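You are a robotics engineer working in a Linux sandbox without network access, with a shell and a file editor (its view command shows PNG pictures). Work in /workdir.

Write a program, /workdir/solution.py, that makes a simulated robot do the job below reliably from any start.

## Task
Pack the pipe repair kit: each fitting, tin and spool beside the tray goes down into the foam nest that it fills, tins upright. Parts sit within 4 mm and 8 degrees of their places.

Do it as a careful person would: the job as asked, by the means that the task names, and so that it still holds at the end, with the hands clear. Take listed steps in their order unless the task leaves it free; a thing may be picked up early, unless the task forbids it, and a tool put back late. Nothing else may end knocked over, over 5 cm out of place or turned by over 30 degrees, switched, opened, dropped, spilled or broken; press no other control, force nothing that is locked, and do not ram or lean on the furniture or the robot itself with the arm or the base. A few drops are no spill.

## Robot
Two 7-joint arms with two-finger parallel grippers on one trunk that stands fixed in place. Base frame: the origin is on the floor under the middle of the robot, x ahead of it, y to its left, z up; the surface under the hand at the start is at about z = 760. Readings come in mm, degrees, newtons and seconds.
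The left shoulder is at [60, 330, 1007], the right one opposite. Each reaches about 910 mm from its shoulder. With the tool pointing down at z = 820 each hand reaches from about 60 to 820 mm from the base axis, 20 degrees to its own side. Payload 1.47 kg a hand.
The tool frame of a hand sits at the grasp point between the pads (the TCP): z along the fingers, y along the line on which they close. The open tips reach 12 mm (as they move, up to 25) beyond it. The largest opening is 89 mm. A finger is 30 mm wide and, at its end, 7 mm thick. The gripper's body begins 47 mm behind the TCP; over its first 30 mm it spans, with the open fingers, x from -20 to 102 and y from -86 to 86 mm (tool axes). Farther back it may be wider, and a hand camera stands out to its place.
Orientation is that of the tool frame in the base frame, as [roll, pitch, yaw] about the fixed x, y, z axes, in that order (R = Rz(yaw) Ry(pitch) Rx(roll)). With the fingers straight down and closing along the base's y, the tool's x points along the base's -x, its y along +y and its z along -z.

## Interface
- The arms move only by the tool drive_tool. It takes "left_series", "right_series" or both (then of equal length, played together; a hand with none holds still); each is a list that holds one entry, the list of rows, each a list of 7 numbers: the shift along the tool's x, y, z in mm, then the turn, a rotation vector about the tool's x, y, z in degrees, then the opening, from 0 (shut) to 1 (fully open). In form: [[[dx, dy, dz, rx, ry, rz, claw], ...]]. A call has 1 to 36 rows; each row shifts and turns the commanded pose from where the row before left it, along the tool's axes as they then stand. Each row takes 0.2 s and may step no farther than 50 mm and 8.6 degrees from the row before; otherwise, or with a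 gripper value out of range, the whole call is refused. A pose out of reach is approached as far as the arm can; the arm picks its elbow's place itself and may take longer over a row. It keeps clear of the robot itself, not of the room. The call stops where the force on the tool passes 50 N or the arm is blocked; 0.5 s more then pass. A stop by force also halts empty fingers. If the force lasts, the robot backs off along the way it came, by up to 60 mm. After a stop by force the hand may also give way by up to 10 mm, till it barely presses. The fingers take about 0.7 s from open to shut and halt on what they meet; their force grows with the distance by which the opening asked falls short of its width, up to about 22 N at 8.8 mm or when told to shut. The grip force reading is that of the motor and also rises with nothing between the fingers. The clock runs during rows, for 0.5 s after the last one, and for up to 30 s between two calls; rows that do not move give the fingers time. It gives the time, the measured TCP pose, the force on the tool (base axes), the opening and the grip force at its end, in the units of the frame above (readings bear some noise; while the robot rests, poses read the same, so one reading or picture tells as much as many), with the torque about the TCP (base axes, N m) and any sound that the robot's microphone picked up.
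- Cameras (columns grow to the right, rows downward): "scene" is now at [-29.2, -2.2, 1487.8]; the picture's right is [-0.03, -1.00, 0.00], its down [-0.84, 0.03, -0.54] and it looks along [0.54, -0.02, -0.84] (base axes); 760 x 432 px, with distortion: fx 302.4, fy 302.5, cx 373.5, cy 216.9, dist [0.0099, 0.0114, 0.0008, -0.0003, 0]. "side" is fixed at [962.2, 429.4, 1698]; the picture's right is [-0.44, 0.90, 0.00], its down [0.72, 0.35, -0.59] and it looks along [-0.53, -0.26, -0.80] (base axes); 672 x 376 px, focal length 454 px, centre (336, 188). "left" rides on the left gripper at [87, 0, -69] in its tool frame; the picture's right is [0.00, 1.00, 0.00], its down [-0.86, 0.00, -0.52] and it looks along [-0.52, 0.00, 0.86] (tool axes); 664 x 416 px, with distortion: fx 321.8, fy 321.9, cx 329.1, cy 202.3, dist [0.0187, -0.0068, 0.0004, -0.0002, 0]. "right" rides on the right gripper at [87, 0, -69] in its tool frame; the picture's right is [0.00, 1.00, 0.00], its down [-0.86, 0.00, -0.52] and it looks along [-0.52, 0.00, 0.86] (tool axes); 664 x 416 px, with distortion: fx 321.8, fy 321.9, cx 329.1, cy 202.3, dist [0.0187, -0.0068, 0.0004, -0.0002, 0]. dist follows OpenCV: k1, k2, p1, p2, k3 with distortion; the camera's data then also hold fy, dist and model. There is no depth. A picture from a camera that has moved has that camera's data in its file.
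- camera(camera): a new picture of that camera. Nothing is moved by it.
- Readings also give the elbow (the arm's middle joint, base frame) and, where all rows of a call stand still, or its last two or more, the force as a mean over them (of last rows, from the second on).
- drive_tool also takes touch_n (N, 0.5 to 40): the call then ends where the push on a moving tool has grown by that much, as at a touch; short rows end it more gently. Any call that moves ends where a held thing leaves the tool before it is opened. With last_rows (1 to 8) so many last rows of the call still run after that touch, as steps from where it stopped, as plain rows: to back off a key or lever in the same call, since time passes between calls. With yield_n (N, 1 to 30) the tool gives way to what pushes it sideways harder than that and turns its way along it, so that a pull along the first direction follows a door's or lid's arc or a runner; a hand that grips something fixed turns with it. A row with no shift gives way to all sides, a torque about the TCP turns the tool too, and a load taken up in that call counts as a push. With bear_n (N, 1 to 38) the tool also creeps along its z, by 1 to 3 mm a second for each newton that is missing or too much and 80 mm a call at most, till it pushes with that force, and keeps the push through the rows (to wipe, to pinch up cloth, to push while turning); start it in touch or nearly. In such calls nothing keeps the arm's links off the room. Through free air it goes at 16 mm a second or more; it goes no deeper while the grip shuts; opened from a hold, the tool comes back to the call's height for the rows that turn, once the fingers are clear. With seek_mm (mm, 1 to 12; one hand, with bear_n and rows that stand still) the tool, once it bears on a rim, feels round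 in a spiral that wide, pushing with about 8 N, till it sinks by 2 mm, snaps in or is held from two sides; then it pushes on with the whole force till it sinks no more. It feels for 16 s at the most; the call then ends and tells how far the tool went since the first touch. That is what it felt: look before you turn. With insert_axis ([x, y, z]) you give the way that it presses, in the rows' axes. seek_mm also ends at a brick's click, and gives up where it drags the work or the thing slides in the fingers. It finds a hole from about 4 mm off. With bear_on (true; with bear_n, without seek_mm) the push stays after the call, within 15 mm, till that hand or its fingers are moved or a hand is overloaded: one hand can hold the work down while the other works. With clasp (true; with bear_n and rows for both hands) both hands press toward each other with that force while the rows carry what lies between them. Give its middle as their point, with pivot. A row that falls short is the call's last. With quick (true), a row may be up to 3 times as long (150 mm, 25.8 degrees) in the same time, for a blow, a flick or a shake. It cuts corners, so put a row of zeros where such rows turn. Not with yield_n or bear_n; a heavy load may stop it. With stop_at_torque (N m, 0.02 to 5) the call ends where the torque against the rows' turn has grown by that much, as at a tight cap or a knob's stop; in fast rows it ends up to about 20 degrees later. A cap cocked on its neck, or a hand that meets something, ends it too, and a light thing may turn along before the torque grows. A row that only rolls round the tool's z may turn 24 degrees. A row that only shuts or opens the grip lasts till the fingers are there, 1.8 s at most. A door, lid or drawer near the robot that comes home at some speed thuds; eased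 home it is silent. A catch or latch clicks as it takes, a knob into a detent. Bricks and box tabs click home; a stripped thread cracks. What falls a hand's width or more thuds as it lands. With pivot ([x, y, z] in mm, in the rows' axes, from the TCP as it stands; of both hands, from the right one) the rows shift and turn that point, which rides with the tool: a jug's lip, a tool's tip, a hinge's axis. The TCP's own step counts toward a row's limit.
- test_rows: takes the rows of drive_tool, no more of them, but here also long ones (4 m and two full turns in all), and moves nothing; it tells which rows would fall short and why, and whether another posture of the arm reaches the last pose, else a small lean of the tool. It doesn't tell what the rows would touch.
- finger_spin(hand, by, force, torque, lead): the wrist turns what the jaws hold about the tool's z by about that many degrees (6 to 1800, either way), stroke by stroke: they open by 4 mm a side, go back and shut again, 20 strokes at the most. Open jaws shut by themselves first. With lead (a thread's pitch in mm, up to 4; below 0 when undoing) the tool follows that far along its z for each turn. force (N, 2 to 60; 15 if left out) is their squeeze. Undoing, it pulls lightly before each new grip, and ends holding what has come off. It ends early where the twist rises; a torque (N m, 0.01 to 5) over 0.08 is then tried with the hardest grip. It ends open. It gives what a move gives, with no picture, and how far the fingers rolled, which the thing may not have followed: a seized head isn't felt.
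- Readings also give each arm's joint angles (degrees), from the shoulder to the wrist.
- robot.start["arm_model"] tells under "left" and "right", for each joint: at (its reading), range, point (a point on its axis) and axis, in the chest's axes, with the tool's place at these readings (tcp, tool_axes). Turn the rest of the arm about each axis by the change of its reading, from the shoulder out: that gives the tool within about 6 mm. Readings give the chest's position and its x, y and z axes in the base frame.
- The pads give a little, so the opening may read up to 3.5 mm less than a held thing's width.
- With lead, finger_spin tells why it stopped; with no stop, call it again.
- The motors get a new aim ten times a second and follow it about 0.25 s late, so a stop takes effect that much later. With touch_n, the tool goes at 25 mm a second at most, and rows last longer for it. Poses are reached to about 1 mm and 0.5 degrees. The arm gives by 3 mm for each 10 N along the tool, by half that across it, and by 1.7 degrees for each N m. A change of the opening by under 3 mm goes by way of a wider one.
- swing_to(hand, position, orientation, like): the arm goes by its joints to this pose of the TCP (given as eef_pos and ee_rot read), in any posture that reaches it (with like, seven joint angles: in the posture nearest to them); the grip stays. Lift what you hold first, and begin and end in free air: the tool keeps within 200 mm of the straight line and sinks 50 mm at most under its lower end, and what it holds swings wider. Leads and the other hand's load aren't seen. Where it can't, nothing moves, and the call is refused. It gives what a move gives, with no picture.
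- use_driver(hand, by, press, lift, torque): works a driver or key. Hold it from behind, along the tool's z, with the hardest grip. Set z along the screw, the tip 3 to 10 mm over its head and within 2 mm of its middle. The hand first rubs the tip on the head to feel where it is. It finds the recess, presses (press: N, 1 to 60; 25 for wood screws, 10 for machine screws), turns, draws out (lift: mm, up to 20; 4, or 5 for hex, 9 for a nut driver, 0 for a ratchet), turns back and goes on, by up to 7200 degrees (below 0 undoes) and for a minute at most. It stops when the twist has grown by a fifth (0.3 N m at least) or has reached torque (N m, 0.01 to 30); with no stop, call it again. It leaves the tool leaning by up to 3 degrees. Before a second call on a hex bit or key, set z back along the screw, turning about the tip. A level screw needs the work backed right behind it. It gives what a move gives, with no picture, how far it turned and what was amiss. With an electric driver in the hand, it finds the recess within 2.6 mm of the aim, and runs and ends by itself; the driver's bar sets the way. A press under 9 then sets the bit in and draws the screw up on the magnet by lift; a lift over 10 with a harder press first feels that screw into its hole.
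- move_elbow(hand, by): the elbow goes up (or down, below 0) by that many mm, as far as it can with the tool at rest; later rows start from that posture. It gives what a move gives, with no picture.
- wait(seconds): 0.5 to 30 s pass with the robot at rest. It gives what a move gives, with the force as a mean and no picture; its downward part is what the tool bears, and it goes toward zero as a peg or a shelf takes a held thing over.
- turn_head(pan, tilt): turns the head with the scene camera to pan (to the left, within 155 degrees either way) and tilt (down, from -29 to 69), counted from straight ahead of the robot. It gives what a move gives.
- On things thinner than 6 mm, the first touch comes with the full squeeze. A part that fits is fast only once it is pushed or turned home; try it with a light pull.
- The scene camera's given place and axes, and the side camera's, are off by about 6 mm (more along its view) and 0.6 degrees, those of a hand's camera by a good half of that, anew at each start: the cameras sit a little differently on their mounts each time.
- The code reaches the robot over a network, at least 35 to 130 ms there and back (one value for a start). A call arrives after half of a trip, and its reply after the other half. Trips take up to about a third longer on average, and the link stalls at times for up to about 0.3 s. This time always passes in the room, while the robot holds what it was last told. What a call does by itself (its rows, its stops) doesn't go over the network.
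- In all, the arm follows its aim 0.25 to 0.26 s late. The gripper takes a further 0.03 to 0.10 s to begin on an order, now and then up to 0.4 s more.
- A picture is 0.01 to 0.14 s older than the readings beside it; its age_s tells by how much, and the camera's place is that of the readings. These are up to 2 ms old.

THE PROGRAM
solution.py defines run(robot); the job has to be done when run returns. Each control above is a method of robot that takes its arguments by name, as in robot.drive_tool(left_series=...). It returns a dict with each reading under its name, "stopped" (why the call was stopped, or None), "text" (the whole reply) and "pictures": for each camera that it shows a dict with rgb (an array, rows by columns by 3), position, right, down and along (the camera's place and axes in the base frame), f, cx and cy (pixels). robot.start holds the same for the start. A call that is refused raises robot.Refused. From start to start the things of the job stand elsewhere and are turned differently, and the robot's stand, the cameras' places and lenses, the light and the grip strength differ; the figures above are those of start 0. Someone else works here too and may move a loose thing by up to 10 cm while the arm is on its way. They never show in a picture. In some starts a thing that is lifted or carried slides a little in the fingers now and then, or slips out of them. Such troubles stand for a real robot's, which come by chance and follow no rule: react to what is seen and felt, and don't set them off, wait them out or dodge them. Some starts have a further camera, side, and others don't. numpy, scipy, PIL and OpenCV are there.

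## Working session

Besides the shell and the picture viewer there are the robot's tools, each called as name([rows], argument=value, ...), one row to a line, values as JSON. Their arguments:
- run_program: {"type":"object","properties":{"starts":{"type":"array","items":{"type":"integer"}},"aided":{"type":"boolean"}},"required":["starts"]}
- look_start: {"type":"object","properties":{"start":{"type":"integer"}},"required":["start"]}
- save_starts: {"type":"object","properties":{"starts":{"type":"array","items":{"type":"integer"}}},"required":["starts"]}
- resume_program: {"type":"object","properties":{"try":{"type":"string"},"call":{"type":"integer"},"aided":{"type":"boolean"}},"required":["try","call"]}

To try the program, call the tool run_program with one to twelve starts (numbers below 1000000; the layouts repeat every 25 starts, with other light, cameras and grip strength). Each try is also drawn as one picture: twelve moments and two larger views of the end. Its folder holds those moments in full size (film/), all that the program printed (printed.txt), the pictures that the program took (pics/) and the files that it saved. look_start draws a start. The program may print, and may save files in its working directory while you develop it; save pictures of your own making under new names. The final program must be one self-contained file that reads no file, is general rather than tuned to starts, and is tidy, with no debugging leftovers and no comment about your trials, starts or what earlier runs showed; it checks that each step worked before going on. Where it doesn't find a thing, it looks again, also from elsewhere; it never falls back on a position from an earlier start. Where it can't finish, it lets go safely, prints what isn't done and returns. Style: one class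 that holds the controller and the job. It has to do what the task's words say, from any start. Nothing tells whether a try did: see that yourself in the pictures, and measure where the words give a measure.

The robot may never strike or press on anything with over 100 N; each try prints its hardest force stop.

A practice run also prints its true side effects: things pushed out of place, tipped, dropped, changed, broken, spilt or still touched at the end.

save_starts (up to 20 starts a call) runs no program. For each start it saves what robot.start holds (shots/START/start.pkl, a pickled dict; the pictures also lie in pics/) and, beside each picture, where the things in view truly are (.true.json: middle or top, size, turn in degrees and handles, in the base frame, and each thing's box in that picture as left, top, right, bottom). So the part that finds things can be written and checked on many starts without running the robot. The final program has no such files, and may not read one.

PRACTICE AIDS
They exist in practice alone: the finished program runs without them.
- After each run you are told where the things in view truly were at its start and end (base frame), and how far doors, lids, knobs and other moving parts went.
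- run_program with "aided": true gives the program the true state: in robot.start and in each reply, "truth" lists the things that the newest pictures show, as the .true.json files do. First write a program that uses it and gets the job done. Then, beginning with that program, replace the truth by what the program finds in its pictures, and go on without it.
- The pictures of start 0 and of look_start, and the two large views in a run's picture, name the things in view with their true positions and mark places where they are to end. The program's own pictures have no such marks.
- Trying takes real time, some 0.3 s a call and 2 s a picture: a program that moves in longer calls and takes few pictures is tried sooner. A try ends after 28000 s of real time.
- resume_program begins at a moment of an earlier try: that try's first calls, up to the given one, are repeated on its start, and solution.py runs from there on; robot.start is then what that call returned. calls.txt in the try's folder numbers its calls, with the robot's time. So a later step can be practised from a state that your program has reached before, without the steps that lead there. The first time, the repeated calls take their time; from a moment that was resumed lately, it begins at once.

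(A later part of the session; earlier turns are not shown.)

View /workdir/v/e1.png

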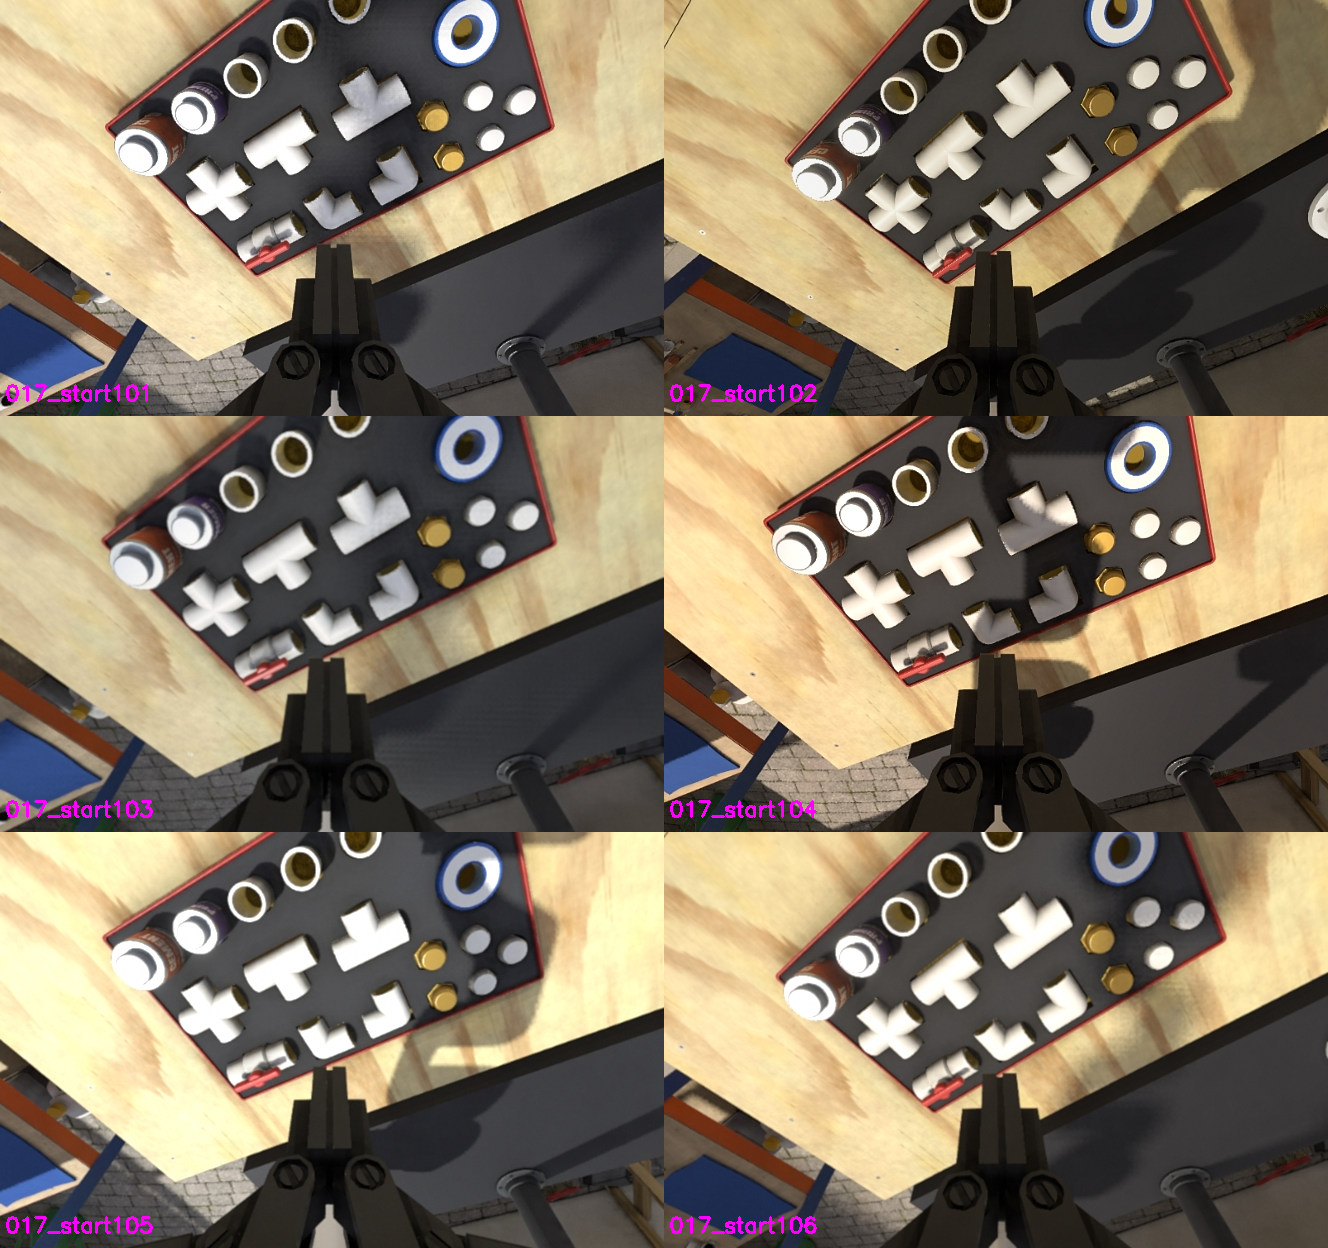

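View /workdir/v/e2.png

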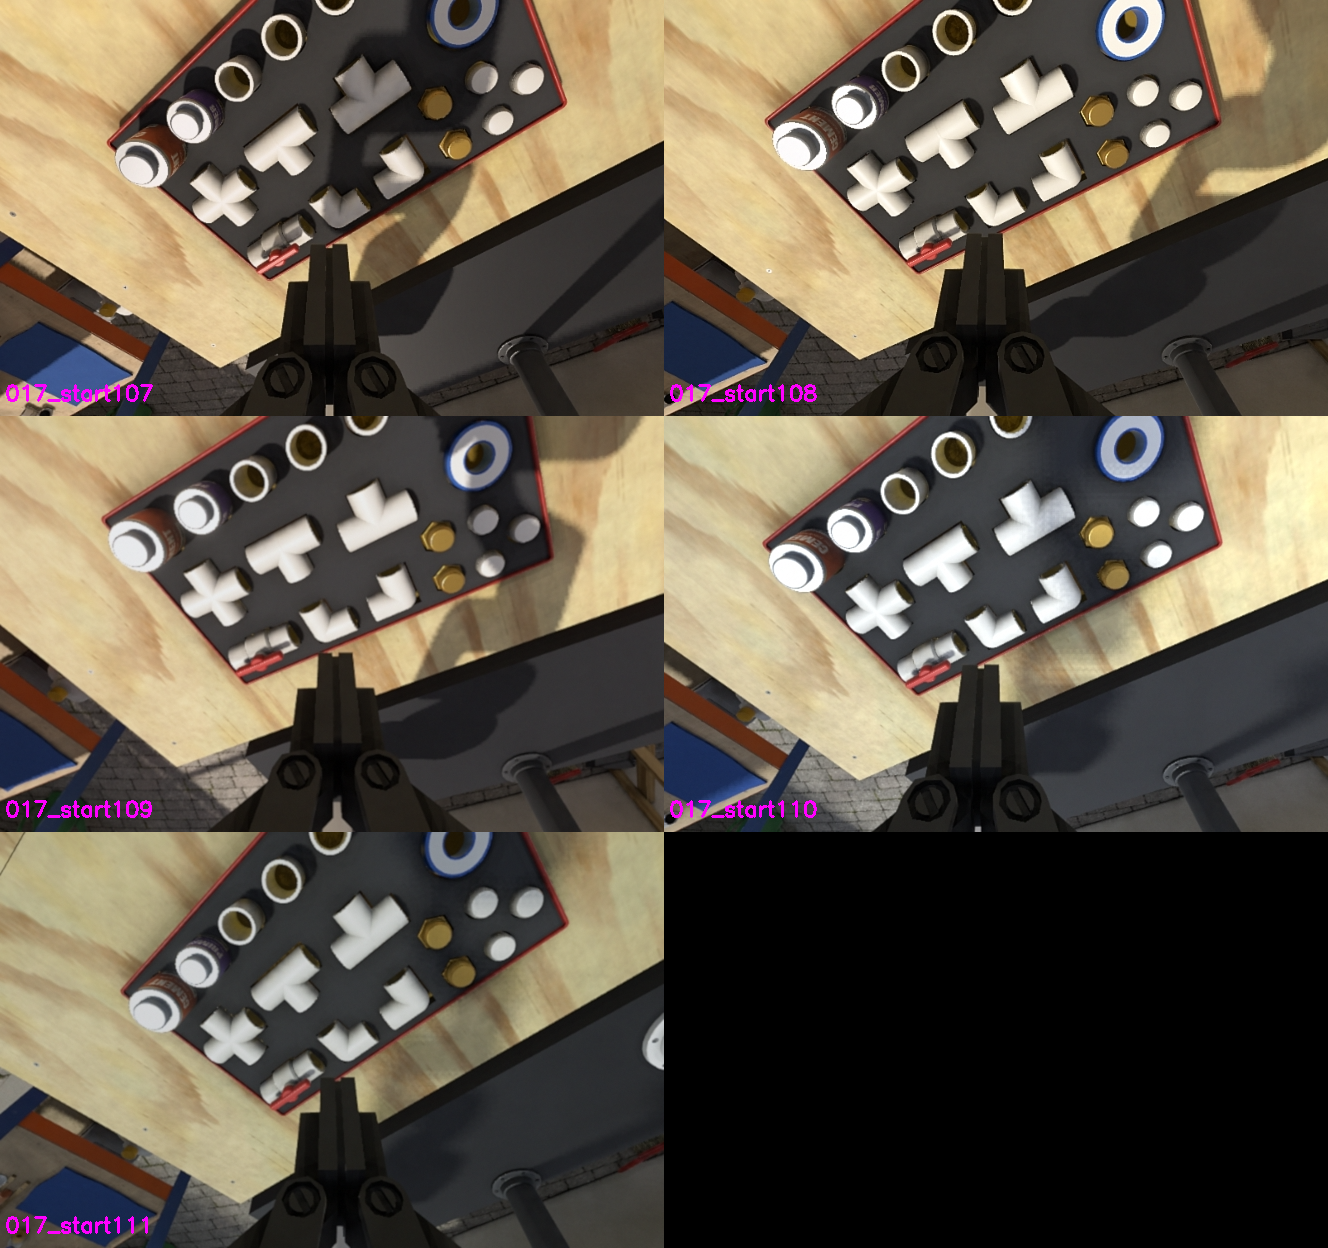

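```bash
cd /workdir; sed -n 1,420p solution.py
```

```text
"""Packs the pipe repair kit: every part beside the tray goes into the foam nest that it fills.

Parts, tray and fingers are modelled as convex solids and found by fitting their outlines to the
hand cameras' pictures. Each part is looked at before the grip, in the grip, over its nest and after
it is let go. One that has been moved or has fallen is searched for, stood up and packed afresh.
Lengths are in mm, angles in degrees, poses are 4 x 4 matrices.
"""
from functools import cache
from itertools import accumulate, product
from types import SimpleNamespace as Record

import cv2
import numpy as np
from scipy.spatial import ConvexHull
from scipy.spatial.transform import Rotation

# ------------------------------------------------------------------ poses

UP = np.array([0.0, 0.0, 1.0])
inv = np.linalg.inv
norm = np.linalg.norm


def pose(at=(0, 0, 0), yaw=0.0, pitch=0.0, roll=0.0):
    T = np.eye(4)
    T[:3, :3] = Rotation.from_euler("ZYX", [yaw, pitch, roll], degrees=True).as_matrix()
    T[:3, 3] = at
    return T


def twist(step):
    """The pose of a shift followed by a rotation vector."""
    T = np.eye(4)
    T[:3, :3] = Rotation.from_rotvec(step[3:], degrees=True).as_matrix()
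    T[:3, 3] = step[:3]
    return T


def untwist(T):
    return np.concatenate([T[:3, 3], Rotation.from_matrix(T[:3, :3]).as_rotvec(degrees=True)])


def apply(T, points):
    return np.asarray(points, float) @ T[:3, :3].T + T[:3, 3]


def raised(T, by):
    T = T.copy()
    T[2, 3] += by
    return T


def heading(vector):
    return float(np.degrees(np.arctan2(vector[1], vector[0])))


def tilt(T):
    return float(np.degrees(np.arccos(np.clip(T[2, 2], -1, 1))))


def wrap(angle):
    return (angle + 180) % 360 - 180


def unit(vectors):
    return vectors / norm(vectors, axis=-1, keepdims=True)


def ramp(x, low, high):
    return np.clip((x - low) / (high - low), 0, 1)


# ------------------------------------------------------------------ solids


def lathe(*rings, sides=32):
    """The corners of a convex solid round the z axis, from the (height, radius) of its rings."""
    a = np.radians((np.arange(sides) + 0.5) * 360 / sides)
    return np.concatenate([np.column_stack([r * np.cos(a), r * np.sin(a), np.full(sides, h)]) for h, r in rings])


def rod(axis, low, high, radius, at=(0, 0, 0), sides=32):
    """The corners of a cylinder or prism along the x, y or z axis (0, 1 or 2)."""
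    return np.roll(lathe((low, radius), (high, radius), sides=sides), axis + 1, axis=1) + at


def disc(axis, level, side, radius, at=(0, 0, 0)):
    """A round patch on a face that looks toward side (+1 or -1) of the axis."""
    return rod(axis, level - side, level + 0.02 * side, radius, at)


def box(xs, ys, zs):
    return np.array(list(product(xs, ys, zs)), float)


def ball(radius, at):
    return np.concatenate([rod(2, -radius * np.sin(a), radius * np.sin(a), radius * np.cos(a), at, 20)
                           for a in np.radians([9, 27, 45, 68])])


def make_shape(solids):
    """Joins (material, corners) solids and strews marks along their exposed edges."""
    planes, marks = [], []
    for index, (_, corners) in enumerate(solids):
        hull = ConvexHull(corners)
        planes.append(np.unique(hull.equations.round(5), axis=0))
        for face, k in product(range(len(hull.simplices)), range(3)):
            other = hull.neighbors[face, k]
            n1, n2 = hull.equations[face, :3], hull.equations[other, :3]
            if other < face or n1 @ n2 > 0.9999:
                continue
            a, b = corners[np.delete(hull.simplices[face], k)]
            count = max(1, round(norm(b - a) / 2.5))
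            marks += [[*(a + (b - a) * (i + 0.5) / count), *unit(b - a), *n1, *n2, index] for i in range(count)]
    marks = np.array(marks)
    first = np.cumsum([0] + [len(p) for p in planes[:-1]])
    planes = np.concatenate(planes)
    outside = np.maximum.reduceat(marks[:, :3] @ planes[:, :3].T + planes[:, 3], first, axis=1)
    outside[np.arange(len(marks)), marks[:, 12].astype(int)] = 1
    marks = marks[(outside > -0.01).all(axis=1)]
    corners = np.concatenate([c for _, c in solids])
    return Record(solids=solids, planes=planes, first=first, marks=marks, corners=corners,
                  cloud=np.concatenate([corners[::2], marks[::3, :3]]),
                  centre=(corners.min(axis=0) + corners.max(axis=0)) / 2)


def first_hit(shape, eye, points, grow=0.0):
    """How far along each ray (1 at its point) the shape begins; infinite where it is missed."""
    start = shape.planes[:, :3] @ eye + shape.planes[:, 3] - grow
    slope = (points - eye) @ shape.planes[:, :3].T
    t = -start / np.where(slope == 0, 1e-12, slope)
    enter = np.maximum.reduceat(np.where(slope < 0, t, 0), shape.first, axis=1)
    leave = np.minimum.reduceat(np.where(slope >= 0, t, np.inf), shape.first, axis=1)
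    return np.where(enter < leave, enter, np.inf).min(axis=1)


def outline(shape, T, eye):
    """The edges seen from eye: points, outward normals, and which lie against the background."""
    eye = apply(inv(T), eye)
    m = shape.marks
    front1, front2 = (((eye - m[:, :3]) * m[:, k:k + 3]).sum(axis=1) > 0 for k in (6, 9))
    sharp = (m[:, 6:9] * m[:, 9:12]).sum(axis=1) < 0.8
    keep = (front1 != front2) | (front1 & front2 & sharp)
    m, rim = m[keep], (front1 != front2)[keep]
    keep = first_hit(shape, eye, m[:, :3], -0.15) > 0.997
    m, rim = m[keep], rim[keep]
    normals = unit(np.cross(m[:, 3:6], eye - m[:, :3]))
    normals *= np.where((normals * (m[:, 6:9] + m[:, 9:12])).sum(axis=1) < 0, -1, 1)[:, None]
    outer = rim & np.isinf(first_hit(shape, eye, m[:, :3] + 0.8 * normals))
    return apply(T, m[:, :3]), normals @ T[:3, :3].T, outer


# ------------------------------------------------------------------ the kit

TABLE = 760.0
NEST_FLOOR, FOAM_TOP = 8.0, 23.0          # above the table
TRAY_HALF, TRAY_RIM = (131.25, 207.25), 4.0
PIPE, BORE, ARM = 16.7, 13.3, 38.0        # the slip fittings' radii and the length of their arms
AXLE = (0, 0, PIPE)


def make_kind(name, solids, nest, grips, turns, flip=None):
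    """A part's frame has its origin under the part and z up, as it sits in its nest.

    nest: the outline of the nest, counter-clockwise.
    grips: (x, y, closing direction, width, height of the fingertips), all from above.
    turns: how often the part repeats in a turn about z (0: round).
    flip: the heading of a level axis about which half a turn leaves the part the same.
    """
    shape = make_shape(solids)
    middle = pose((0, 0, shape.centre[2]))
    flipped = None if flip is None else middle @ pose(yaw=flip, roll=180) @ pose(yaw=-flip) @ inv(middle)
    return Record(name=name, shape=shape, nest=np.array(nest, float), grips=grips, turns=turns, flipped=flipped,
                  height=shape.corners[:, 2].max(), radius=norm(shape.corners - shape.centre, axis=1).max())


def circle(radius, sides=48):
    return lathe((0, radius), sides=sides)[:, :2]


def tin(label, radius, shoulder, lid, top):
    return [(label, rod(2, 0, shoulder, radius)), ("pale", disc(2, shoulder, 1, radius - 1.5)),
            ("pale", disc(2, 0, -1, radius - 1.5)), ("pale", rod(2, shoulder - 1, top, lid))]


def sockets(*ends):
    return [("any", disc(axis, ARM * side, side, BORE, AXLE)) for axis, side in ends]


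def make_kinds():
    r, a = PIPE + 1.15, ARM + 1.15
    bend = [(a, -r), (a, r), (r, r), (r, a), (-r, a)]
    valve_side = [(44.3, -18.1), (44.3, 18.1), (18.4, 18.1), (18.4, 22), (-18.4, 22), (-18.4, 18.1)]
    kinds = [
        make_kind("cap", [("wall", lathe((0, 13.5), (21, 13.5), (26.1, 11.9))), ("pale", disc(2, 26.1, 1, 11.6)),
                          ("any", disc(2, 0, -1, 10.7))], circle(14.75), [(0, 0, 0, 27, 11)], 0),
        make_kind("spool", [("blue", rod(2, 0, 22.6, 29)), ("pale", disc(2, 22.6, 1, 26.6)),
                            ("pale", disc(2, 0, -1, 26.6)), ("any", disc(2, 22.62, 1, 14.5)),
                            ("any", disc(2, -0.02, -1, 14.5))],
                  circle(30.25), [(0, 0, 0, 58, 9)], 0, flip=0),
        make_kind("plug", [("brass", rod(2, 0, 14.5, 17.3, sides=6)),
                           ("brass", lathe((13.5, 13.4), (29.3, 12.7), (30.9, 11.5))), ("glare", disc(2, 30.9, 1, 11))],
                  circle(18.6, 6), [(0, 0, 0, 26, 17), (0, 0, 30, 26, 17)], 6),
        make_kind("elbow", [("pale", rod(0, 0, ARM, PIPE, AXLE)), ("pale", rod(1, 0, ARM, PIPE, AXLE)),
                            ("pale", ball(PIPE, AXLE))] + sockets((0, 1), (1, 1)),
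                  bend + [(-r, -r)], [(10.65, 7, 0, 54.7, 11), (7, 10.65, 90, 54.7, 11)], 1, flip=45),
        make_kind("tee", [("pale", rod(0, -ARM, ARM, PIPE, AXLE)), ("pale", rod(1, 0, ARM, PIPE, AXLE))]
                  + sockets((0, 1), (0, -1), (1, 1)),
                  bend + [(-r, r), (-a, r), (-a, -r)], [(0, 10.65, 90, 54.7, 11), (0, 2, 0, 76, 11)], 1, flip=90),
        make_kind("cross", [("pale", rod(0, -ARM, ARM, PIPE, AXLE)), ("pale", rod(1, -ARM, ARM, PIPE, AXLE))]
                  + sockets((0, 1), (0, -1), (1, 1), (1, -1)),
                  bend + [(-r, r)] + [(-x, -y) for x, y in bend + [(-r, r)]],
                  [(0, 0, 0, 76, 11), (0, 0, 90, 76, 11)], 4, flip=0),
        make_kind("valve", [("pale", rod(0, -43, 43, 17.3, (0, 0, 21))), ("pale", rod(0, -14, 14, 21, (0, 0, 21))),
                            ("pale", rod(2, 30, 49.5, 7.5)), ("red", rod(2, 48.5, 56.5, 10)),
                            ("red", box((-29.5, 29.5), (-4.2, 4.2), (54.5, 60)))]
                  + [("any", disc(0, 43 * side, side, BORE, (0, 0, 21))) for side in (1, -1)],
                  valve_side + [(-x, -y) for x, y in valve_side], [(0, 0, 90, 42, 14), (0, 0, 0, 86, 16)], 2),
        make_kind("coupling", [("wall", rod(2, 0, 54, PIPE)), ("any", disc(2, 54, 1, BORE)),
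                               ("any", disc(2, 0, -1, BORE))], circle(17.9), [(0, 0, 0, 33.4, 26)], 0, flip=0),
        make_kind("primer tin", tin("purple", 21, 52.7, 12.4, 64.8), circle(22.2), [(0, 0, 0, 42, 26)], 0),
        make_kind("cement tin", tin("orange", 25.4, 61.7, 15.1, 73.4), circle(26.7), [(0, 0, 0, 50.8, 32)], 0),
    ]
    return {kind.name: kind for kind in kinds}


KINDS = make_kinds()
NESTS = [(KINDS[name], pose((x, y, NEST_FLOOR), yaw)) for name, x, y, yaw in (
    ("cap", -51.7, -147.5, 0), ("cap", -102.7, -143.5, 0), ("cap", -79.7, -181.5, 0),
    ("spool", 88.2, -155.5, 0), ("spool", 10.2, -155.5, 0), ("plug", -47.7, -100.5, 30), ("plug", -100.7, -97.5, 30),
    ("elbow", -97.7, 59.6, -90), ("elbow", -97.7, -42.6, 0), ("tee", 20.3, 51.5, 90), ("tee", -3.8, -48.5, -90),
    ("cross", 6.4, 151.5, 0), ("valve", -84.5, 142.5, 90),
    ("coupling", 90.2, 36.5, 0), ("coupling", 90.2, -19.5, 0), ("coupling", 90.2, -75.5, 0),
    ("primer tin", 90.2, 95.5, 0), ("cement tin", 90.2, 162.5, 0))]


def level(corners, height):
    return np.column_stack([corners, np.full(len(corners), height)])


def rectangle(half_x, half_y):
    return np.array([(half_x, -half_y), (half_x, half_y), (-half_x, half_y), (-half_x, -half_y)])


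def border(corners):
    """Points along a level, counter-clockwise polygon, with its direction at each."""
    points, tangents = [], []
    for a, b in zip(corners, np.roll(corners, -1, axis=0)):
        count = max(1, int(norm(b - a) / 4))
        points += [a + (b - a) * (i + 1) / (count + 1) for i in range(count)]
        tangents += [unit(b - a)] * count
    return np.array(points), np.array(tangents)


NEST_EDGES = [apply(T, level(kind.nest, 0)) for kind, T in NESTS]
FOAM_EDGE = level(rectangle(TRAY_HALF[0] - TRAY_RIM, TRAY_HALF[1] - TRAY_RIM), FOAM_TOP)
FOAM_MARKS = [np.concatenate(column) for column in zip(*(
    border(level(edge[:, :2], FOAM_TOP)) for edge in [FOAM_EDGE[::-1]] + NEST_EDGES))]
RIM_COUNT = len(border(FOAM_EDGE)[0])
RIM_RISE = 2.8
TRAY_SHAPE = make_shape([("dark", np.concatenate([level(rectangle(*TRAY_HALF), z) for z in (0, FOAM_TOP)]))])
NEST_DEPTH = FOAM_TOP - NEST_FLOOR
TALLEST = max(kind.height for kind in KINDS.values())


def on_tray(tray, points, margin=0.0):
    return (abs(apply(inv(tray), points))[..., :2] < np.add(TRAY_HALF, margin)).all(axis=-1)


def middle_of(part):
    return apply(part.T, part.kind.shape.centre)


def standing(part):
    """Whether the part stands upright on the table."""
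    return tilt(part.T) < 1 and part.T[2, 3] < TABLE + 1


def lowest(kind, T):
    return float(apply(T, kind.shape.corners)[:, 2].min())


def highest(kind, T):
    return float(apply(T, kind.shape.corners)[:, 2].max())


def laid(kind, T, height):
    """The pose moved up or down till the part rests on that level."""
    return raised(T, height - lowest(kind, T))


def settled(kind, T):
    """The pose made exact if it shows the part standing on the table, the foam or a nest's floor."""
    if tilt(T) > 90 and kind.flipped is not None:
        T = T @ kind.flipped
    for height in TABLE + np.array([0, NEST_FLOOR, FOAM_TOP]):
        if tilt(T) < 7.5 and abs(T[2, 3] - height) < 4:
            upright = pose(yaw=heading(T[:, 0]))
            return pose((*(apply(T, kind.shape.centre) - apply(upright, kind.shape.centre))[:2], height)) @ upright
    return T


def nest_of(tray, kind, T):
    """The number of the nest of its kind in which the part sits, or None."""
    for k, (fits, place) in enumerate(NESTS):
        if fits is kind and tilt(T) < 7.5 and norm((tray @ place - T)[:3, 3]) < 3.7:
            return k
    return None


def clash(a, b):
    """Whether two parts would fill the same space."""
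    distance = norm(middle_of(a) - middle_of(b))
    if distance > a.kind.radius + b.kind.radius:
        return False
    points, shape = apply(inv(b.T) @ a.T, a.kind.shape.cloud), b.kind.shape
    outside = np.maximum.reduceat(points @ shape.planes[:, :3].T + shape.planes[:, 3], shape.first, axis=1)
    return distance < 20 or outside.min() < -4


def wanted(parts):
    """The names of the kinds of which there are more nests than parts."""
    return [name for name, kind in KINDS.items()
            if sum(part.kind is kind for part in parts) < sum(nest[0] is kind for nest in NESTS)]


# ------------------------------------------------------------------ the gripper

FULL_OPENING = 89.0


def tip_length(opening):
    """How far the fingertips reach beyond the TCP."""
    return float(np.interp(opening, [0, 15, 27, 40, 53, 65, 77, 89], [24.5, 25.2, 25.1, 24.2, 22.6, 20.1, 16.6, 12.4]))


def finger_boxes(opening):
    """(x, y, z) ranges, in the tool frame, of the pad, its back and the knuckle of the +y finger."""
    y, tip = opening / 2, tip_length(opening)
    return [((-15, 15), (y, y + 7), (tip - 38, tip)), ((-12, 12), (y, y + 14), (tip - 45, tip - 17)),
            ((-18, 18), (y + 2, y + 22), (tip - 60, tip - 40)), ((-18, 18), (y + 2, y + 44), (-77, tip - 55))]


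def finger_shape(opening):
    return make_shape([("dark", box(*b) * (1, side, 1)) for b in finger_boxes(opening) for side in (1, -1)])


def hand_boxes(opening):
    """The finger's boxes, with those of the hand's body and its camera."""
    return finger_boxes(opening) + [((-22, 104), (0, 30), (-77, -47)), ((-45, 104), (0, 60), (-200, -77))]


def hand_corners(tool, opening):
    return apply(tool, np.concatenate([box(*b) * (1, side, 1) for b in hand_boxes(opening) for side in (1, -1)]))


def hand_gap(tool, opening, points):
    """The least distance from the points to the hand and to the space that it sweeps coming down."""
    p = apply(inv(tool), points)
    p[:, 1] = abs(p[:, 1])
    boxes = hand_boxes(opening)
    low = np.array([(x[0], y[0], -400) for x, y, _ in boxes])
    high = np.array([(x[1], y[1], z[1]) for x, y, z in boxes])
    beyond = np.maximum(low - p[:, None], p[:, None] - high)
    return float((norm(np.maximum(beyond, 0), axis=2) + np.minimum(beyond.max(axis=2), 0)).min(initial=np.inf))


# ------------------------------------------------------------------ pictures

UNKNOWN, WOOD, FOAM, RIM = range(4)      # what a pixel shows if no part is in the way
TRAY_SEEN = 0.35                         # the share of the tray's edges that has to be found in a picture
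WORK_AREA = 730.0                        # how far from its shoulder a hand grips from above


def make_view(picture, mount=np.eye(4)):
    """A picture with its camera's pose (corrected by mount) and the channels that the fits use."""
    given = np.eye(4)
    given[:3] = np.column_stack([picture[key] for key in ("right", "down", "along", "position")])
    given[:3, :3] = Rotation.from_matrix(given[:3, :3]).as_matrix()
    smooth = cv2.GaussianBlur(np.asarray(picture["rgb"], np.float32), (0, 0), 0.8)
    r, g, b = cv2.split(smooth)
    log_r, log_g, log_b = cv2.split(np.log(smooth + 4))
    focal = np.array([picture["f"], picture.get("fy", picture["f"])])
    return Record(given=given, T=given @ mount, focal=focal, centre=np.array([picture["cx"], picture["cy"]]),
                  dist=np.array(picture.get("dist", np.zeros(5)), float), size=r.shape, fingers=None,
                  tint=cv2.merge([log_r - log_g, log_b - (log_r + log_g) / 2, (log_r + log_g) / 2]),
                  signal=cv2.merge([(r + g + b) / 3, 2.5 * (b - (r + g) / 2), 1.5 * (r - g)]), warmth=r - b)


def add_hand(view, tool, opening):
    """Notes where the fingers are in a hand camera's view."""
    view.tool, view.fingers = tool, finger_shape(opening)
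    mask = np.zeros(view.size, np.uint8)
    for _, corners in view.fingers.solids:
        paint(mask, project(view, apply(tool, corners)), 1)
    view.finger_mask = grown(mask, 2)
    return view


def project(view, points):
    q = (np.asarray(points, float) - view.T[:3, 3]) @ view.T[:3, :3]
    depth = np.maximum(q[..., 2], 1.0)
    x, y = q[..., 0] / depth, q[..., 1] / depth
    k1, k2, p1, p2, k3 = view.dist
    r2 = x * x + y * y
    k, lens = 1 + k1 * r2 + k2 * r2 ** 2 + k3 * r2 ** 3, r2 < 3
    u = np.where(lens, x * k + 2 * p1 * x * y + p2 * (r2 + 2 * x * x), x)
    v = np.where(lens, y * k + p1 * (r2 + 2 * y * y) + 2 * p2 * x * y, y)
    return np.stack([u, v], axis=-1) * view.focal + view.centre


def unproject(view, pixel, height):
    """The point at that height which the pixel shows."""
    xy = (np.asarray(pixel, float) - view.centre) / view.focal
    ray = view.T[:3, :3] @ np.append(xy / (1 + view.dist[0] * (xy @ xy)), 1)
    return view.T[:3, 3] + ray * (height - view.T[2, 3]) / min(ray[2], -1e-3)


def pixel_size(view, point):
    return float(max((point - view.T[:3, 3]) @ view.T[:3, 2], 20.0) / view.focal[0])
```

```bash
cd /workdir; sed -n 421,820p solution.py
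```

```text
def in_picture(view, pixels, margin=3):
    return ((pixels >= margin) & (pixels <= np.array(view.size[::-1]) - 1 - margin)).all(axis=-1)


def sample(image, pixels):
    """The image at a (rows, columns, 2) array of pixel positions."""
    return cv2.remap(image, np.clip(pixels, -1e4, 1e4).astype(np.float32), None, cv2.INTER_LINEAR,
                     borderMode=cv2.BORDER_REPLICATE)


def paint(image, pixels, value, convex=True):
    corners = np.round(np.clip(pixels, -2e4, 2e4) * 16).astype(np.int32)
    cv2.fillPoly(image, [cv2.convexHull(corners) if convex else corners], value, shift=4)
    return image


def grown(mask, pixels):
    size = 2 * max(1, round(pixels)) + 1
    return cv2.dilate(mask.astype(np.uint8), cv2.getStructuringElement(cv2.MORPH_ELLIPSE, (size, size))) > 0


def silhouette(view, things):
    """The pixels that the (shape, pose) pairs cover."""
    mask = np.zeros(view.size, np.uint8)
    for shape, T in things:
        if (apply(T, shape.centre) - view.T[:3, 3]) @ view.T[:3, 2] > 40:
            for _, corners in shape.solids:
                paint(mask, project(view, apply(T, corners)), 1)
    return mask > 0


def plan_view(view, image, grid):
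    """The image at the points of a level grid, and which of them it shows."""
    pixels = project(view, grid)
    seen = in_picture(view, pixels)
    if view.fingers is not None:
        seen &= sample(view.finger_mask.astype(np.float32), pixels) == 0
    return sample(image, pixels), seen


def level_grid(step, height):
    """Points over the space before the robot: x grows with the rows, y with the columns."""
    x, y = np.meshgrid(np.arange(0, 1100, step), np.arange(-900, 900, step), indexing="ij")
    return np.stack([x, y, np.full(x.shape, height)], axis=-1)


def locate_tray(views):
    """The tray's rough pose, from the pattern of bright nests in dark foam; None if it isn't seen."""
    step, half = 4.0, 68
    grid = level_grid(step, TABLE + FOAM_TOP)
    total, count = np.zeros((2, *grid.shape[:2]), np.float32)
    for view in views:
        _, blue, light = cv2.split(view.tint)
        bright, seen = plan_view(view, np.maximum(ramp(-blue, 0.3, 0.9), ramp(light, 4.3, 5.0)), grid)
        total += seen * (bright - 0.5)
        count += seen
    plan, best, tray = total / np.maximum(count, 1), 0.25, None
    edges = [level(rectangle(*np.add(TRAY_HALF, margin)), 0) for margin in (20, 0)] + NEST_EDGES
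    for yaw in range(0, 360, 4):
        pattern = np.zeros((2 * half + 1, 2 * half + 1), np.uint8)
        for k, edge in enumerate(edges):
            paint(pattern, apply(pose(yaw=yaw), edge)[:, 1::-1] / step + half, 1 if k == 1 else 2, convex=False)
        dark, bright = pattern == 1, pattern == 2
        match = cv2.matchTemplate(plan, np.float32(bright / bright.sum() - dark / dark.sum()), cv2.TM_CCORR)
        _, score, _, (column, row) = cv2.minMaxLoc(match)
        if score > best:
            best, tray = score, pose((*grid[row + half, column + half, :2], TABLE), yaw)
    return tray


def wood_colour(views, tray):
    """The table's tint at a few levels of light, as one camera shows it round the tray."""
    grid = level_grid(4.0, TABLE)
    beyond = (abs(apply(inv(tray), grid))[..., :2] - TRAY_HALF).max(axis=-1)
    tints = np.concatenate([tint[seen & (beyond > 15) & (beyond < 110)]
                            for tint, seen in (plan_view(view, view.tint, grid) for view in views)])
    tints = tints[tints[:, 2].argsort()]
    return np.array([np.median(tints[int(low * len(tints)):int(high * len(tints))], axis=0)
                     for low, high in ((0.35, 0.65), (0.65, 0.8), (0.8, 0.9), (0.9, 0.96))])


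def against_wood(view, wood):
    """How much redder, bluer and lighter than the table each pixel is."""
    red, blue, light = cv2.split(view.tint)
    usual = [np.interp(light, wood[:, 2], wood[:, k]).astype(np.float32) for k in (0, 1)]
    return red - usual[0], blue - usual[1], light - np.float32(wood[0, 2])


def table_outline(views, woods, tray):
    """The corners of the wooden top that the tray stands on."""
    grid = level_grid(4.0, TABLE)
    top = (abs(apply(inv(tray), grid))[..., :2] < np.add(TRAY_HALF, 30)).all(axis=-1)
    votes, count = np.zeros((2, *top.shape))
    for view in views:
        red, blue, light = against_wood(view, woods[view.hand])
        woody, seen = plan_view(view, np.float32((abs(red) < 0.15) & (abs(blue) < 0.13) & (light > -0.8)), grid)
        votes += seen * woody
        count += seen
    top |= votes > 0.45 * count
    top = cv2.morphologyEx(top.astype(np.uint8), cv2.MORPH_OPEN, np.ones((7, 7), np.uint8))
    _, labels = cv2.connectedComponents(top)
    middle = np.unravel_index(norm(grid - tray[:3, 3], axis=-1).argmin(), top.shape)
    return cv2.convexHull(np.float32(grid[labels == labels[middle]][:, :2]))[:, 0].astype(float)


def read_colours(view, wood, tray, table):
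    """Adds to the view how well each pixel matches each material and how unlike its background it is."""
    ground = np.full(view.size, UNKNOWN, np.uint8)
    edge = border(level(table, TABLE))[0]
    paint(ground, project(view, edge[(edge - view.T[:3, 3]) @ view.T[:3, 2] > 30]), WOOD)
    paint(ground, project(view, apply(tray, TRAY_SHAPE.corners + 1.5 * np.sign(TRAY_SHAPE.corners) * (1, 1, 0))), RIM)
    paint(ground, project(view, apply(tray, FOAM_EDGE)), FOAM)
    ground[view.finger_mask] = UNKNOWN
    view.ground, view.tray = ground, tray

    red, blue, light = against_wood(view, wood)
    yellow = ramp(red + 0.04 * light, 0.19, 0.13) * ramp(-blue, 0.45, 0.65) * (ground == FOAM)
    match = {"blue": ramp(blue, 0.45, 0.6) * ramp(-red, 0.1, 0.2),
             "purple": ramp(blue, 0.2, 0.35) * ramp(red, 0.05, 0.15),
             "orange": ramp(red, 0.25, 0.4) * ramp(-blue, 0.1, 0.3),
             "red": ramp(red, 0.45, 0.65),
             "brass": ramp(-blue, 0.17, 0.3) * ramp(red, 0.45, 0.35) * (1 - yellow)}
    coloured = np.max(list(match.values()), axis=0) * ramp(light, -2.6, -2.0)
    pale = ramp(blue, 0.06, 0.14)
    dark = ramp(light, -0.6, -1.0) * (1 - coloured)
    usual = np.choose(ground, [np.maximum(0.5, dark), 1 - np.maximum(coloured, pale), np.maximum(yellow, dark),
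                               np.maximum(ramp(red, 0.15, 0.3), dark)]).astype(np.float32)
    view.unusual = 1 - usual
    match["pale"] = pale * (1 - coloured) * np.where(ground > WOOD, 1 - dark, 1)
    plain = (1 - coloured) * (1 - yellow)
    for label in ("purple", "orange"):
        match[label] = np.maximum(match[label], 0.7 * plain * ramp(light, -1.3, -1.0))
    match["brass"] = np.maximum(match["brass"], 0.7 * match["pale"] * ramp(light, -0.2, 0.0))
    evidence = {name: m - usual - 0.5 * (1 - m) * (1 - usual) for name, m in match.items()}
    evidence["wall"] = np.maximum(evidence["pale"], plain * (1.4 * ramp(blue, 0, 0.12) - 0.4) - (ground > WOOD))
    evidence["glare"] = np.maximum(evidence["brass"], 0.6 * ramp(light, -0.1, 0.1) - 0.2 - yellow)
    evidence["any"] = np.maximum(evidence["pale"], 0.7 * view.unusual - 0.1)
    view.evidence = {name: np.float32(e * (ground != UNKNOWN)) for name, e in evidence.items()}


# ------------------------------------------------------------------ fitting outlines


def profiles(view, points, normals, reach):
    """Pixel positions across each edge, half a pixel apart, and the mm per step."""
    pixels = project(view, points)
    across = project(view, points + 0.1 * normals) - pixels
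    steps = np.arange(-2 * reach - 4, 2 * reach + 5)
    return pixels[:, None] + 0.5 * steps[:, None] * unit(across)[:, None], steps, 0.05 / norm(across, axis=1)


def strongest(slope, merit, steps, reach):
    """For each profile, the step of the best peak of slope near the middle, and its merit."""
    peak = (slope >= np.roll(slope, 1, axis=1)) & (slope > np.roll(slope, -1, axis=1)) & (abs(steps) <= 2 * reach)
    best = (merit * peak * np.exp(-0.5 * (steps / (1.2 * reach)) ** 2)).argmax(axis=1).clip(1, len(steps) - 2)
    rows = np.arange(len(best))
    a, b, c = (slope[rows, best + k] for k in (-1, 0, 1))
    fine = np.clip(0.5 * (a - c) / np.minimum(a - 2 * b + c, -1e-6), -0.5, 0.5)
    return steps[best] + fine, (merit * peak)[rows, best]


def edge_record(points, normals, shift, step, merit, outer):
    """Edges with how far along its normal each was seen (in mm and in pixels) and how clearly."""
    return Record(points=points, normals=normals, offset=shift * step, pixels=shift / 2, scale=2 * step,
                  merit=merit, outer=outer)


def neighbours(view, kind, T):
    """The known parts that stand near a part at T, but not in its place, and may hide some of it."""
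    eye, middle = view.T[:3, 3], apply(T, kind.shape.centre)
    ray = unit(middle - eye)
    return [(part.kind.shape, part.T) for part in view.parts for way in [middle_of(part) - middle]
            if norm(way) > 25 and way @ ray < 10 and norm(np.cross(way, ray)) < kind.radius + part.kind.radius]


def part_edges(view, kind, T, reach):
    """The picture's edges within reach (pixels) of the outline of a part at T; None if it is out of sight."""
    eye = view.T[:3, 3]
    points, normals, outer = outline(kind.shape, T, eye)
    keep = in_picture(view, project(view, points))
    if keep.sum() < 8:
        return None
    for shape, where in [(view.fingers, view.tool), (TRAY_SHAPE, view.tray)] + neighbours(view, kind, T):
        back = inv(where)
        keep &= first_hit(shape, apply(back, eye), apply(back, points), 0.3) > 0.99
    shown = keep.mean()
    if keep.sum() < 8:
        return None
    points, normals, outer = points[keep], normals[keep], outer[keep]
    pixels, steps, step = profiles(view, points, normals, reach)
    signal, unusual = sample(view.signal, pixels), sample(view.unusual, pixels)
    slope = norm(np.roll(signal, 1, axis=1) - np.roll(signal, -1, axis=1), axis=2)
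    strength = slope ** 2 / (slope ** 2 + (2.5 + 0.025 * signal[..., 0]) ** 2)
    contrast = np.roll(unusual, 4, axis=1) - np.roll(unusual, -4, axis=1)
    merit = strength * np.where(outer[:, None], np.clip(0.55 + contrast, 0.1, 1), 0.5)
    shift, merit = strongest(slope, merit, steps, reach)
    edges = edge_record(points, normals, shift, step, merit, outer)
    edges.shown = shown
    return edges


def tray_edges(view, tray, hidden, reach):
    """Where the grey foam ends: at the mouths of the yellow nests and at the red rim."""
    eye = apply(inv(tray), view.T[:3, 3])
    points, tangents = (column.copy() for column in FOAM_MARKS)
    on_rim = np.arange(len(points)) < RIM_COUNT
    beyond = np.cross(UP, tangents)
    slant = ((eye - points) * beyond).sum(axis=1) / (eye[2] - FOAM_TOP)
    points -= beyond * (on_rim * RIM_RISE * np.maximum(slant, 0))[:, None]
    normals = unit(np.cross(eye - points, tangents))
    points, normals = apply(tray, points), normals @ tray[:3, :3].T
    pixels = project(view, points)
    keep = in_picture(view, pixels, reach + 3) & (sample(hidden.astype(np.float32), pixels[None])[0] == 0)
    wall = norm(project(view, points - NEST_DEPTH * slant[:, None] * (beyond @ tray[:3, :3].T)) - pixels, axis=1)
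    keep &= on_rim | (slant < 0) | (wall > 5)
    if keep.sum() < 8:
        return None
    points, normals = points[keep], -normals[keep]
    pixels, steps, step = profiles(view, points, normals, reach)
    warmth, tint = sample(view.warmth, pixels), sample(view.tint, pixels)
    slope = np.roll(warmth, 1, axis=1) - np.roll(warmth, -1, axis=1)
    colour = tint[..., 0] - tint[..., 1]
    inner, outer = np.roll(colour, 4, axis=1), np.roll(colour, -5, axis=1)
    merit = ramp(slope, 0.7, 4) * ramp(inner - outer, 0.12, 0.3) * ramp(outer - np.percentile(colour, 25), 0.45, 0.2)
    shift, merit = strongest(slope, merit, steps, reach)
    return edge_record(points, normals, shift, step, merit, np.ones(len(points), bool))


def levers(edges, frame):
    """How far each edge moves along its normal for a unit of each component of a twist in frame."""
    normals = edges.normals @ frame[:3, :3]
    return np.hstack([normals, np.radians(np.cross(apply(inv(frame), edges.points), normals))])


def solve(lever, edges, reach, drift, spread):
    """The robust least-squares step; drift (the way gone so far) is held back within spread."""
    offset, scale, merit = (np.concatenate([getattr(e, key) for e in edges]) for key in ("offset", "scale", "merit"))
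    step, prior = np.zeros(len(drift)), 1 / np.square(spread)
    for width in np.geomspace(reach, max(0.6, reach / 4), 4):
        weight = merit / (1 + ((offset - lever @ step) / scale / width) ** 2) ** 2 / (1.5 * scale) ** 2
        step = np.linalg.solve(lever.T @ (lever * weight[:, None]) + np.diag(prior),
                               lever.T @ (weight * offset) - prior * drift)
    return step


def agreement(edges):
    """For each point of an outline, how well it lies on a clear edge of the picture (0 to 1)."""
    return edges.merit * ramp(abs(edges.pixels), 2.0 + 0.3 / edges.scale, 0.8 + 0.3 / edges.scale)


def support(edges):
    """The share of the outer outlines that the pictures confirm."""
    good = [agreement(e)[e.outer] for e in edges if e is not None]
    return float(np.concatenate(good).mean()) if sum(map(len, good)) else 0.0


def align(measure, T, frame, spread, reaches):
    """Moves T by twists in frame till the edges that measure(T, reach) finds lie on the model's."""
    moved = np.eye(4)
    for reach in reaches:
        edges = [e for e in measure(frame @ moved @ inv(frame) @ T, reach) if e is not None]
        if not edges:
            return T
        lever = np.concatenate([levers(e, frame @ pose(moved[:3, 3])) for e in edges])
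        step = solve(lever, edges, reach, untwist(moved), np.asarray(spread, float))
        moved = pose(moved[:3, 3]) @ twist(step) @ pose(-moved[:3, 3]) @ moved
    return frame @ moved @ inv(frame) @ T


# How far a fit may shift and turn a part: (x, y, z, about x, about y, about z).
RESTING = (20, 20, 0.05, 0.05, 0.05, 30)
SLIDING = (20, 20, 0.05, 0.05, 0.05, 0.2)
NESTED = (1.5, 1.5, 1.5, 4, 4, 3)
TUMBLED = (20, 20, 20, 30, 30, 30)


def calibrate(views, tray):
    """Fits the tray's pose and the camera's offset on its mount to views from several sides."""
    mount, moved = np.eye(4), np.zeros(6)
    for reach in (10, 7, 5, 3, 2, 2):
        seen = [(view, tray_edges(view, tray, view.finger_mask, reach)) for view in views]
        seen = [(view, e) for view, e in seen if e is not None]
        if not seen:
            break
        lever = np.concatenate([np.hstack([levers(e, tray), -levers(e, view.T)]) for view, e in seen])
        step = solve(lever, [e for _, e in seen], reach, np.concatenate([moved, untwist(mount)]),
                     np.array([20, 20, 0.5, 0.05, 0.05, 5, 4, 4, 7, 0.4, 0.4, 0.4]))
        tray, moved, mount = tray @ twist(step[:6]), moved + step[:6], mount @ twist(step[6:])
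        for view in views:
            view.T = view.given @ mount
    return tray, mount, support([e for _, e in seen])


def fit_part(views, kind, T, spread=RESTING, frame=None, reaches=(6, 4, 3, 2)):
    """Fits a part's outline to the views and judges the result."""
    middle = apply(T, kind.shape.centre)
    views = [view for view in views if in_picture(view, project(view, middle), -15)]
    T = align(lambda T, reach: [part_edges(view, kind, T, reach) for view in views],
              T, pose(middle) if frame is None else frame, spread, reaches)
    return judge(views, kind, T)


def stencil(view, kind, T, origin, size, shrink):
    """For each material, the pixels of a reduced window in which the part shows it."""
    solids = [(material, apply(T, corners)) for material, corners in kind.shape.solids]
    solids.sort(key=lambda solid: -norm(solid[1].mean(axis=0) - view.T[:3, 3]))
    floor = TABLE + FOAM_TOP if on_tray(view.tray, T[:3, 3]) else -np.inf
    names = sorted({material for material, _ in solids})
    canvas = np.zeros(size, np.uint8)
    for material, corners in solids:
        if corners[:, 2].max() > floor:
            pixels = project(view, np.maximum(corners, (-np.inf, -np.inf, floor)))
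            paint(canvas, (pixels - origin + 0.5) / shrink - 0.5, names.index(material) + 1)
    return {name: canvas == k + 1 for k, name in enumerate(names)}


def colour_fit(view, kind, T):
    """The evidence that the pixels which the part would cover show its materials, and their area (both mm^2)."""
    pixels = project(view, apply(T, kind.shape.corners))
    low, high = np.clip([pixels.min(axis=0), pixels.max(axis=0) + 1], 0, view.size[::-1]).astype(int)
    window = np.s_[low[1]:high[1], low[0]:high[0]]
    clear = view.ground[window] != UNKNOWN
    if not clear.any():
        return np.zeros(2)
    clear &= ~silhouette(view, neighbours(view, kind, T))[window]
    values = np.concatenate([view.evidence[name][window][mask & clear]
                             for name, mask in stencil(view, kind, T, low, clear.shape, 1).items()])
    return np.array([values.sum(), len(values)]) * pixel_size(view, apply(T, kind.shape.centre)) ** 2


def judge(views, kind, T):
    """A part with its quality (up to 1), the score that ranks rival fits, and how many whole views show it."""
    edges = [e for view in views for e in [part_edges(view, kind, T, 3)] if e is not None]
    evidence, area = sum((colour_fit(view, kind, T) for view in views), np.zeros(2))
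    score = evidence + 15 * sum((agreement(e) - np.where(e.outer, 0.35, 0.2)).sum() for e in edges)
    return Record(kind=kind, T=T, quality=0.6 * support(edges) + 0.4 * evidence / max(area, 1), score=score,
                  support=support(edges), shown=sum(e.shown for e in edges), nest=None,
                  match=float(np.concatenate([agreement(e) for e in edges]).mean()) if edges else 0.0)


def fit_held(view, kind, T, spread, frame, way):
    """The fit at T of a part in the fingers, unless one that is shifted along way (tool axes) is clearly better."""
    stayed = fit_part([view], kind, T, np.minimum(spread, (1.5, 0.7, 0.3, 0.2, 0.3, 1.5)), frame, (6, 4, 3, 2))
    shifted = max((fit_part([view], kind, pose(view.tool[:3, :3] @ way * k) @ T, spread, frame, (7, 4, 3, 2, 2))
                   for k in range(-3, 4)), key=lambda fit: fit.match)
    return shifted if shifted.match > stayed.match + 0.07 else stayed


def guess_poses(view, taken, seed, guesses):
    """Slides each (kind, pose at the origin) over the picture round seed; gives the best places first."""
    centre = unproject(view, seed, TABLE + 20)
    mm = pixel_size(view, centre)
    shrink = max(1, round(1.6 / mm))
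    half, slide = int(62 / mm / shrink), int(28 / mm / shrink)
    origin = np.round(seed).astype(int) - (half + slide) * shrink
    span = 2 * (half + slide) * shrink
    shift = np.float32([[1, 0, -origin[0]], [0, 1, -origin[1]]])
    windows = {}
    for name, evidence in view.evidence.items():
        window = cv2.warpAffine(np.where(taken, np.minimum(evidence, -0.2), evidence), shift, (span, span))
        windows[name] = cv2.resize(window, (span // shrink,) * 2, interpolation=cv2.INTER_AREA)
    ranked = []
    for kind, rest in guesses:
        middle = apply(rest, kind.shape.centre)
        T = pose(unproject(view, seed, middle[2]) - middle) @ rest
        masks = stencil(view, kind, T, origin + slide * shrink, (2 * half, 2 * half), shrink)
        score = sum(cv2.matchTemplate(windows[name], mask.astype(np.float32), cv2.TM_CCORR)
                    for name, mask in masks.items())
        _, best, _, where = cv2.minMaxLoc(score)
        place = unproject(view, seed + (np.array(where) - slide) * shrink, middle[2])
        ranked.append((best, kind, pose(place - middle) @ rest))
    return sorted(ranked, key=lambda guess: -guess[0])


def upright_guesses(kind):
    return [(kind, pose((0, 0, TABLE), yaw)) for yaw in (np.arange(0, 360 / kind.turns, 15) if kind.turns else [0])]


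def tumbled_guesses(kind, height):
    """Poses of a part that has fallen any way round and rests on that level."""
    ways = np.arange(0, 360 / kind.turns, 45 if kind.turns < 6 else 60) if kind.turns else [0]
    angles = range(30, 181 if kind.flipped is None else 91, 30)
    tips = [pose(pitch=angle) @ pose(yaw=way) for way in ways for angle in angles]
    return [(kind, laid(kind, pose(yaw=yaw) @ tip, height))
            for tip in [np.eye(4)] + tips for yaw in range(0, 360, 15 if kind.turns or tilt(tip) % 179 > 1 else 360)]


def distinct(ranked, count):
    """The best few guesses that differ clearly from one another."""
    chosen = []
    for score, kind, T in ranked:
        axes = [2] if kind.turns in (0, 6) else [0, 2]
        if score > 0.45 * ranked[0][0] and len(chosen) < count and all(
                other is not kind or norm((T - U)[:3, axes]) > 0.55 for other, U in chosen):
            chosen.append((kind, T))
    return chosen
```

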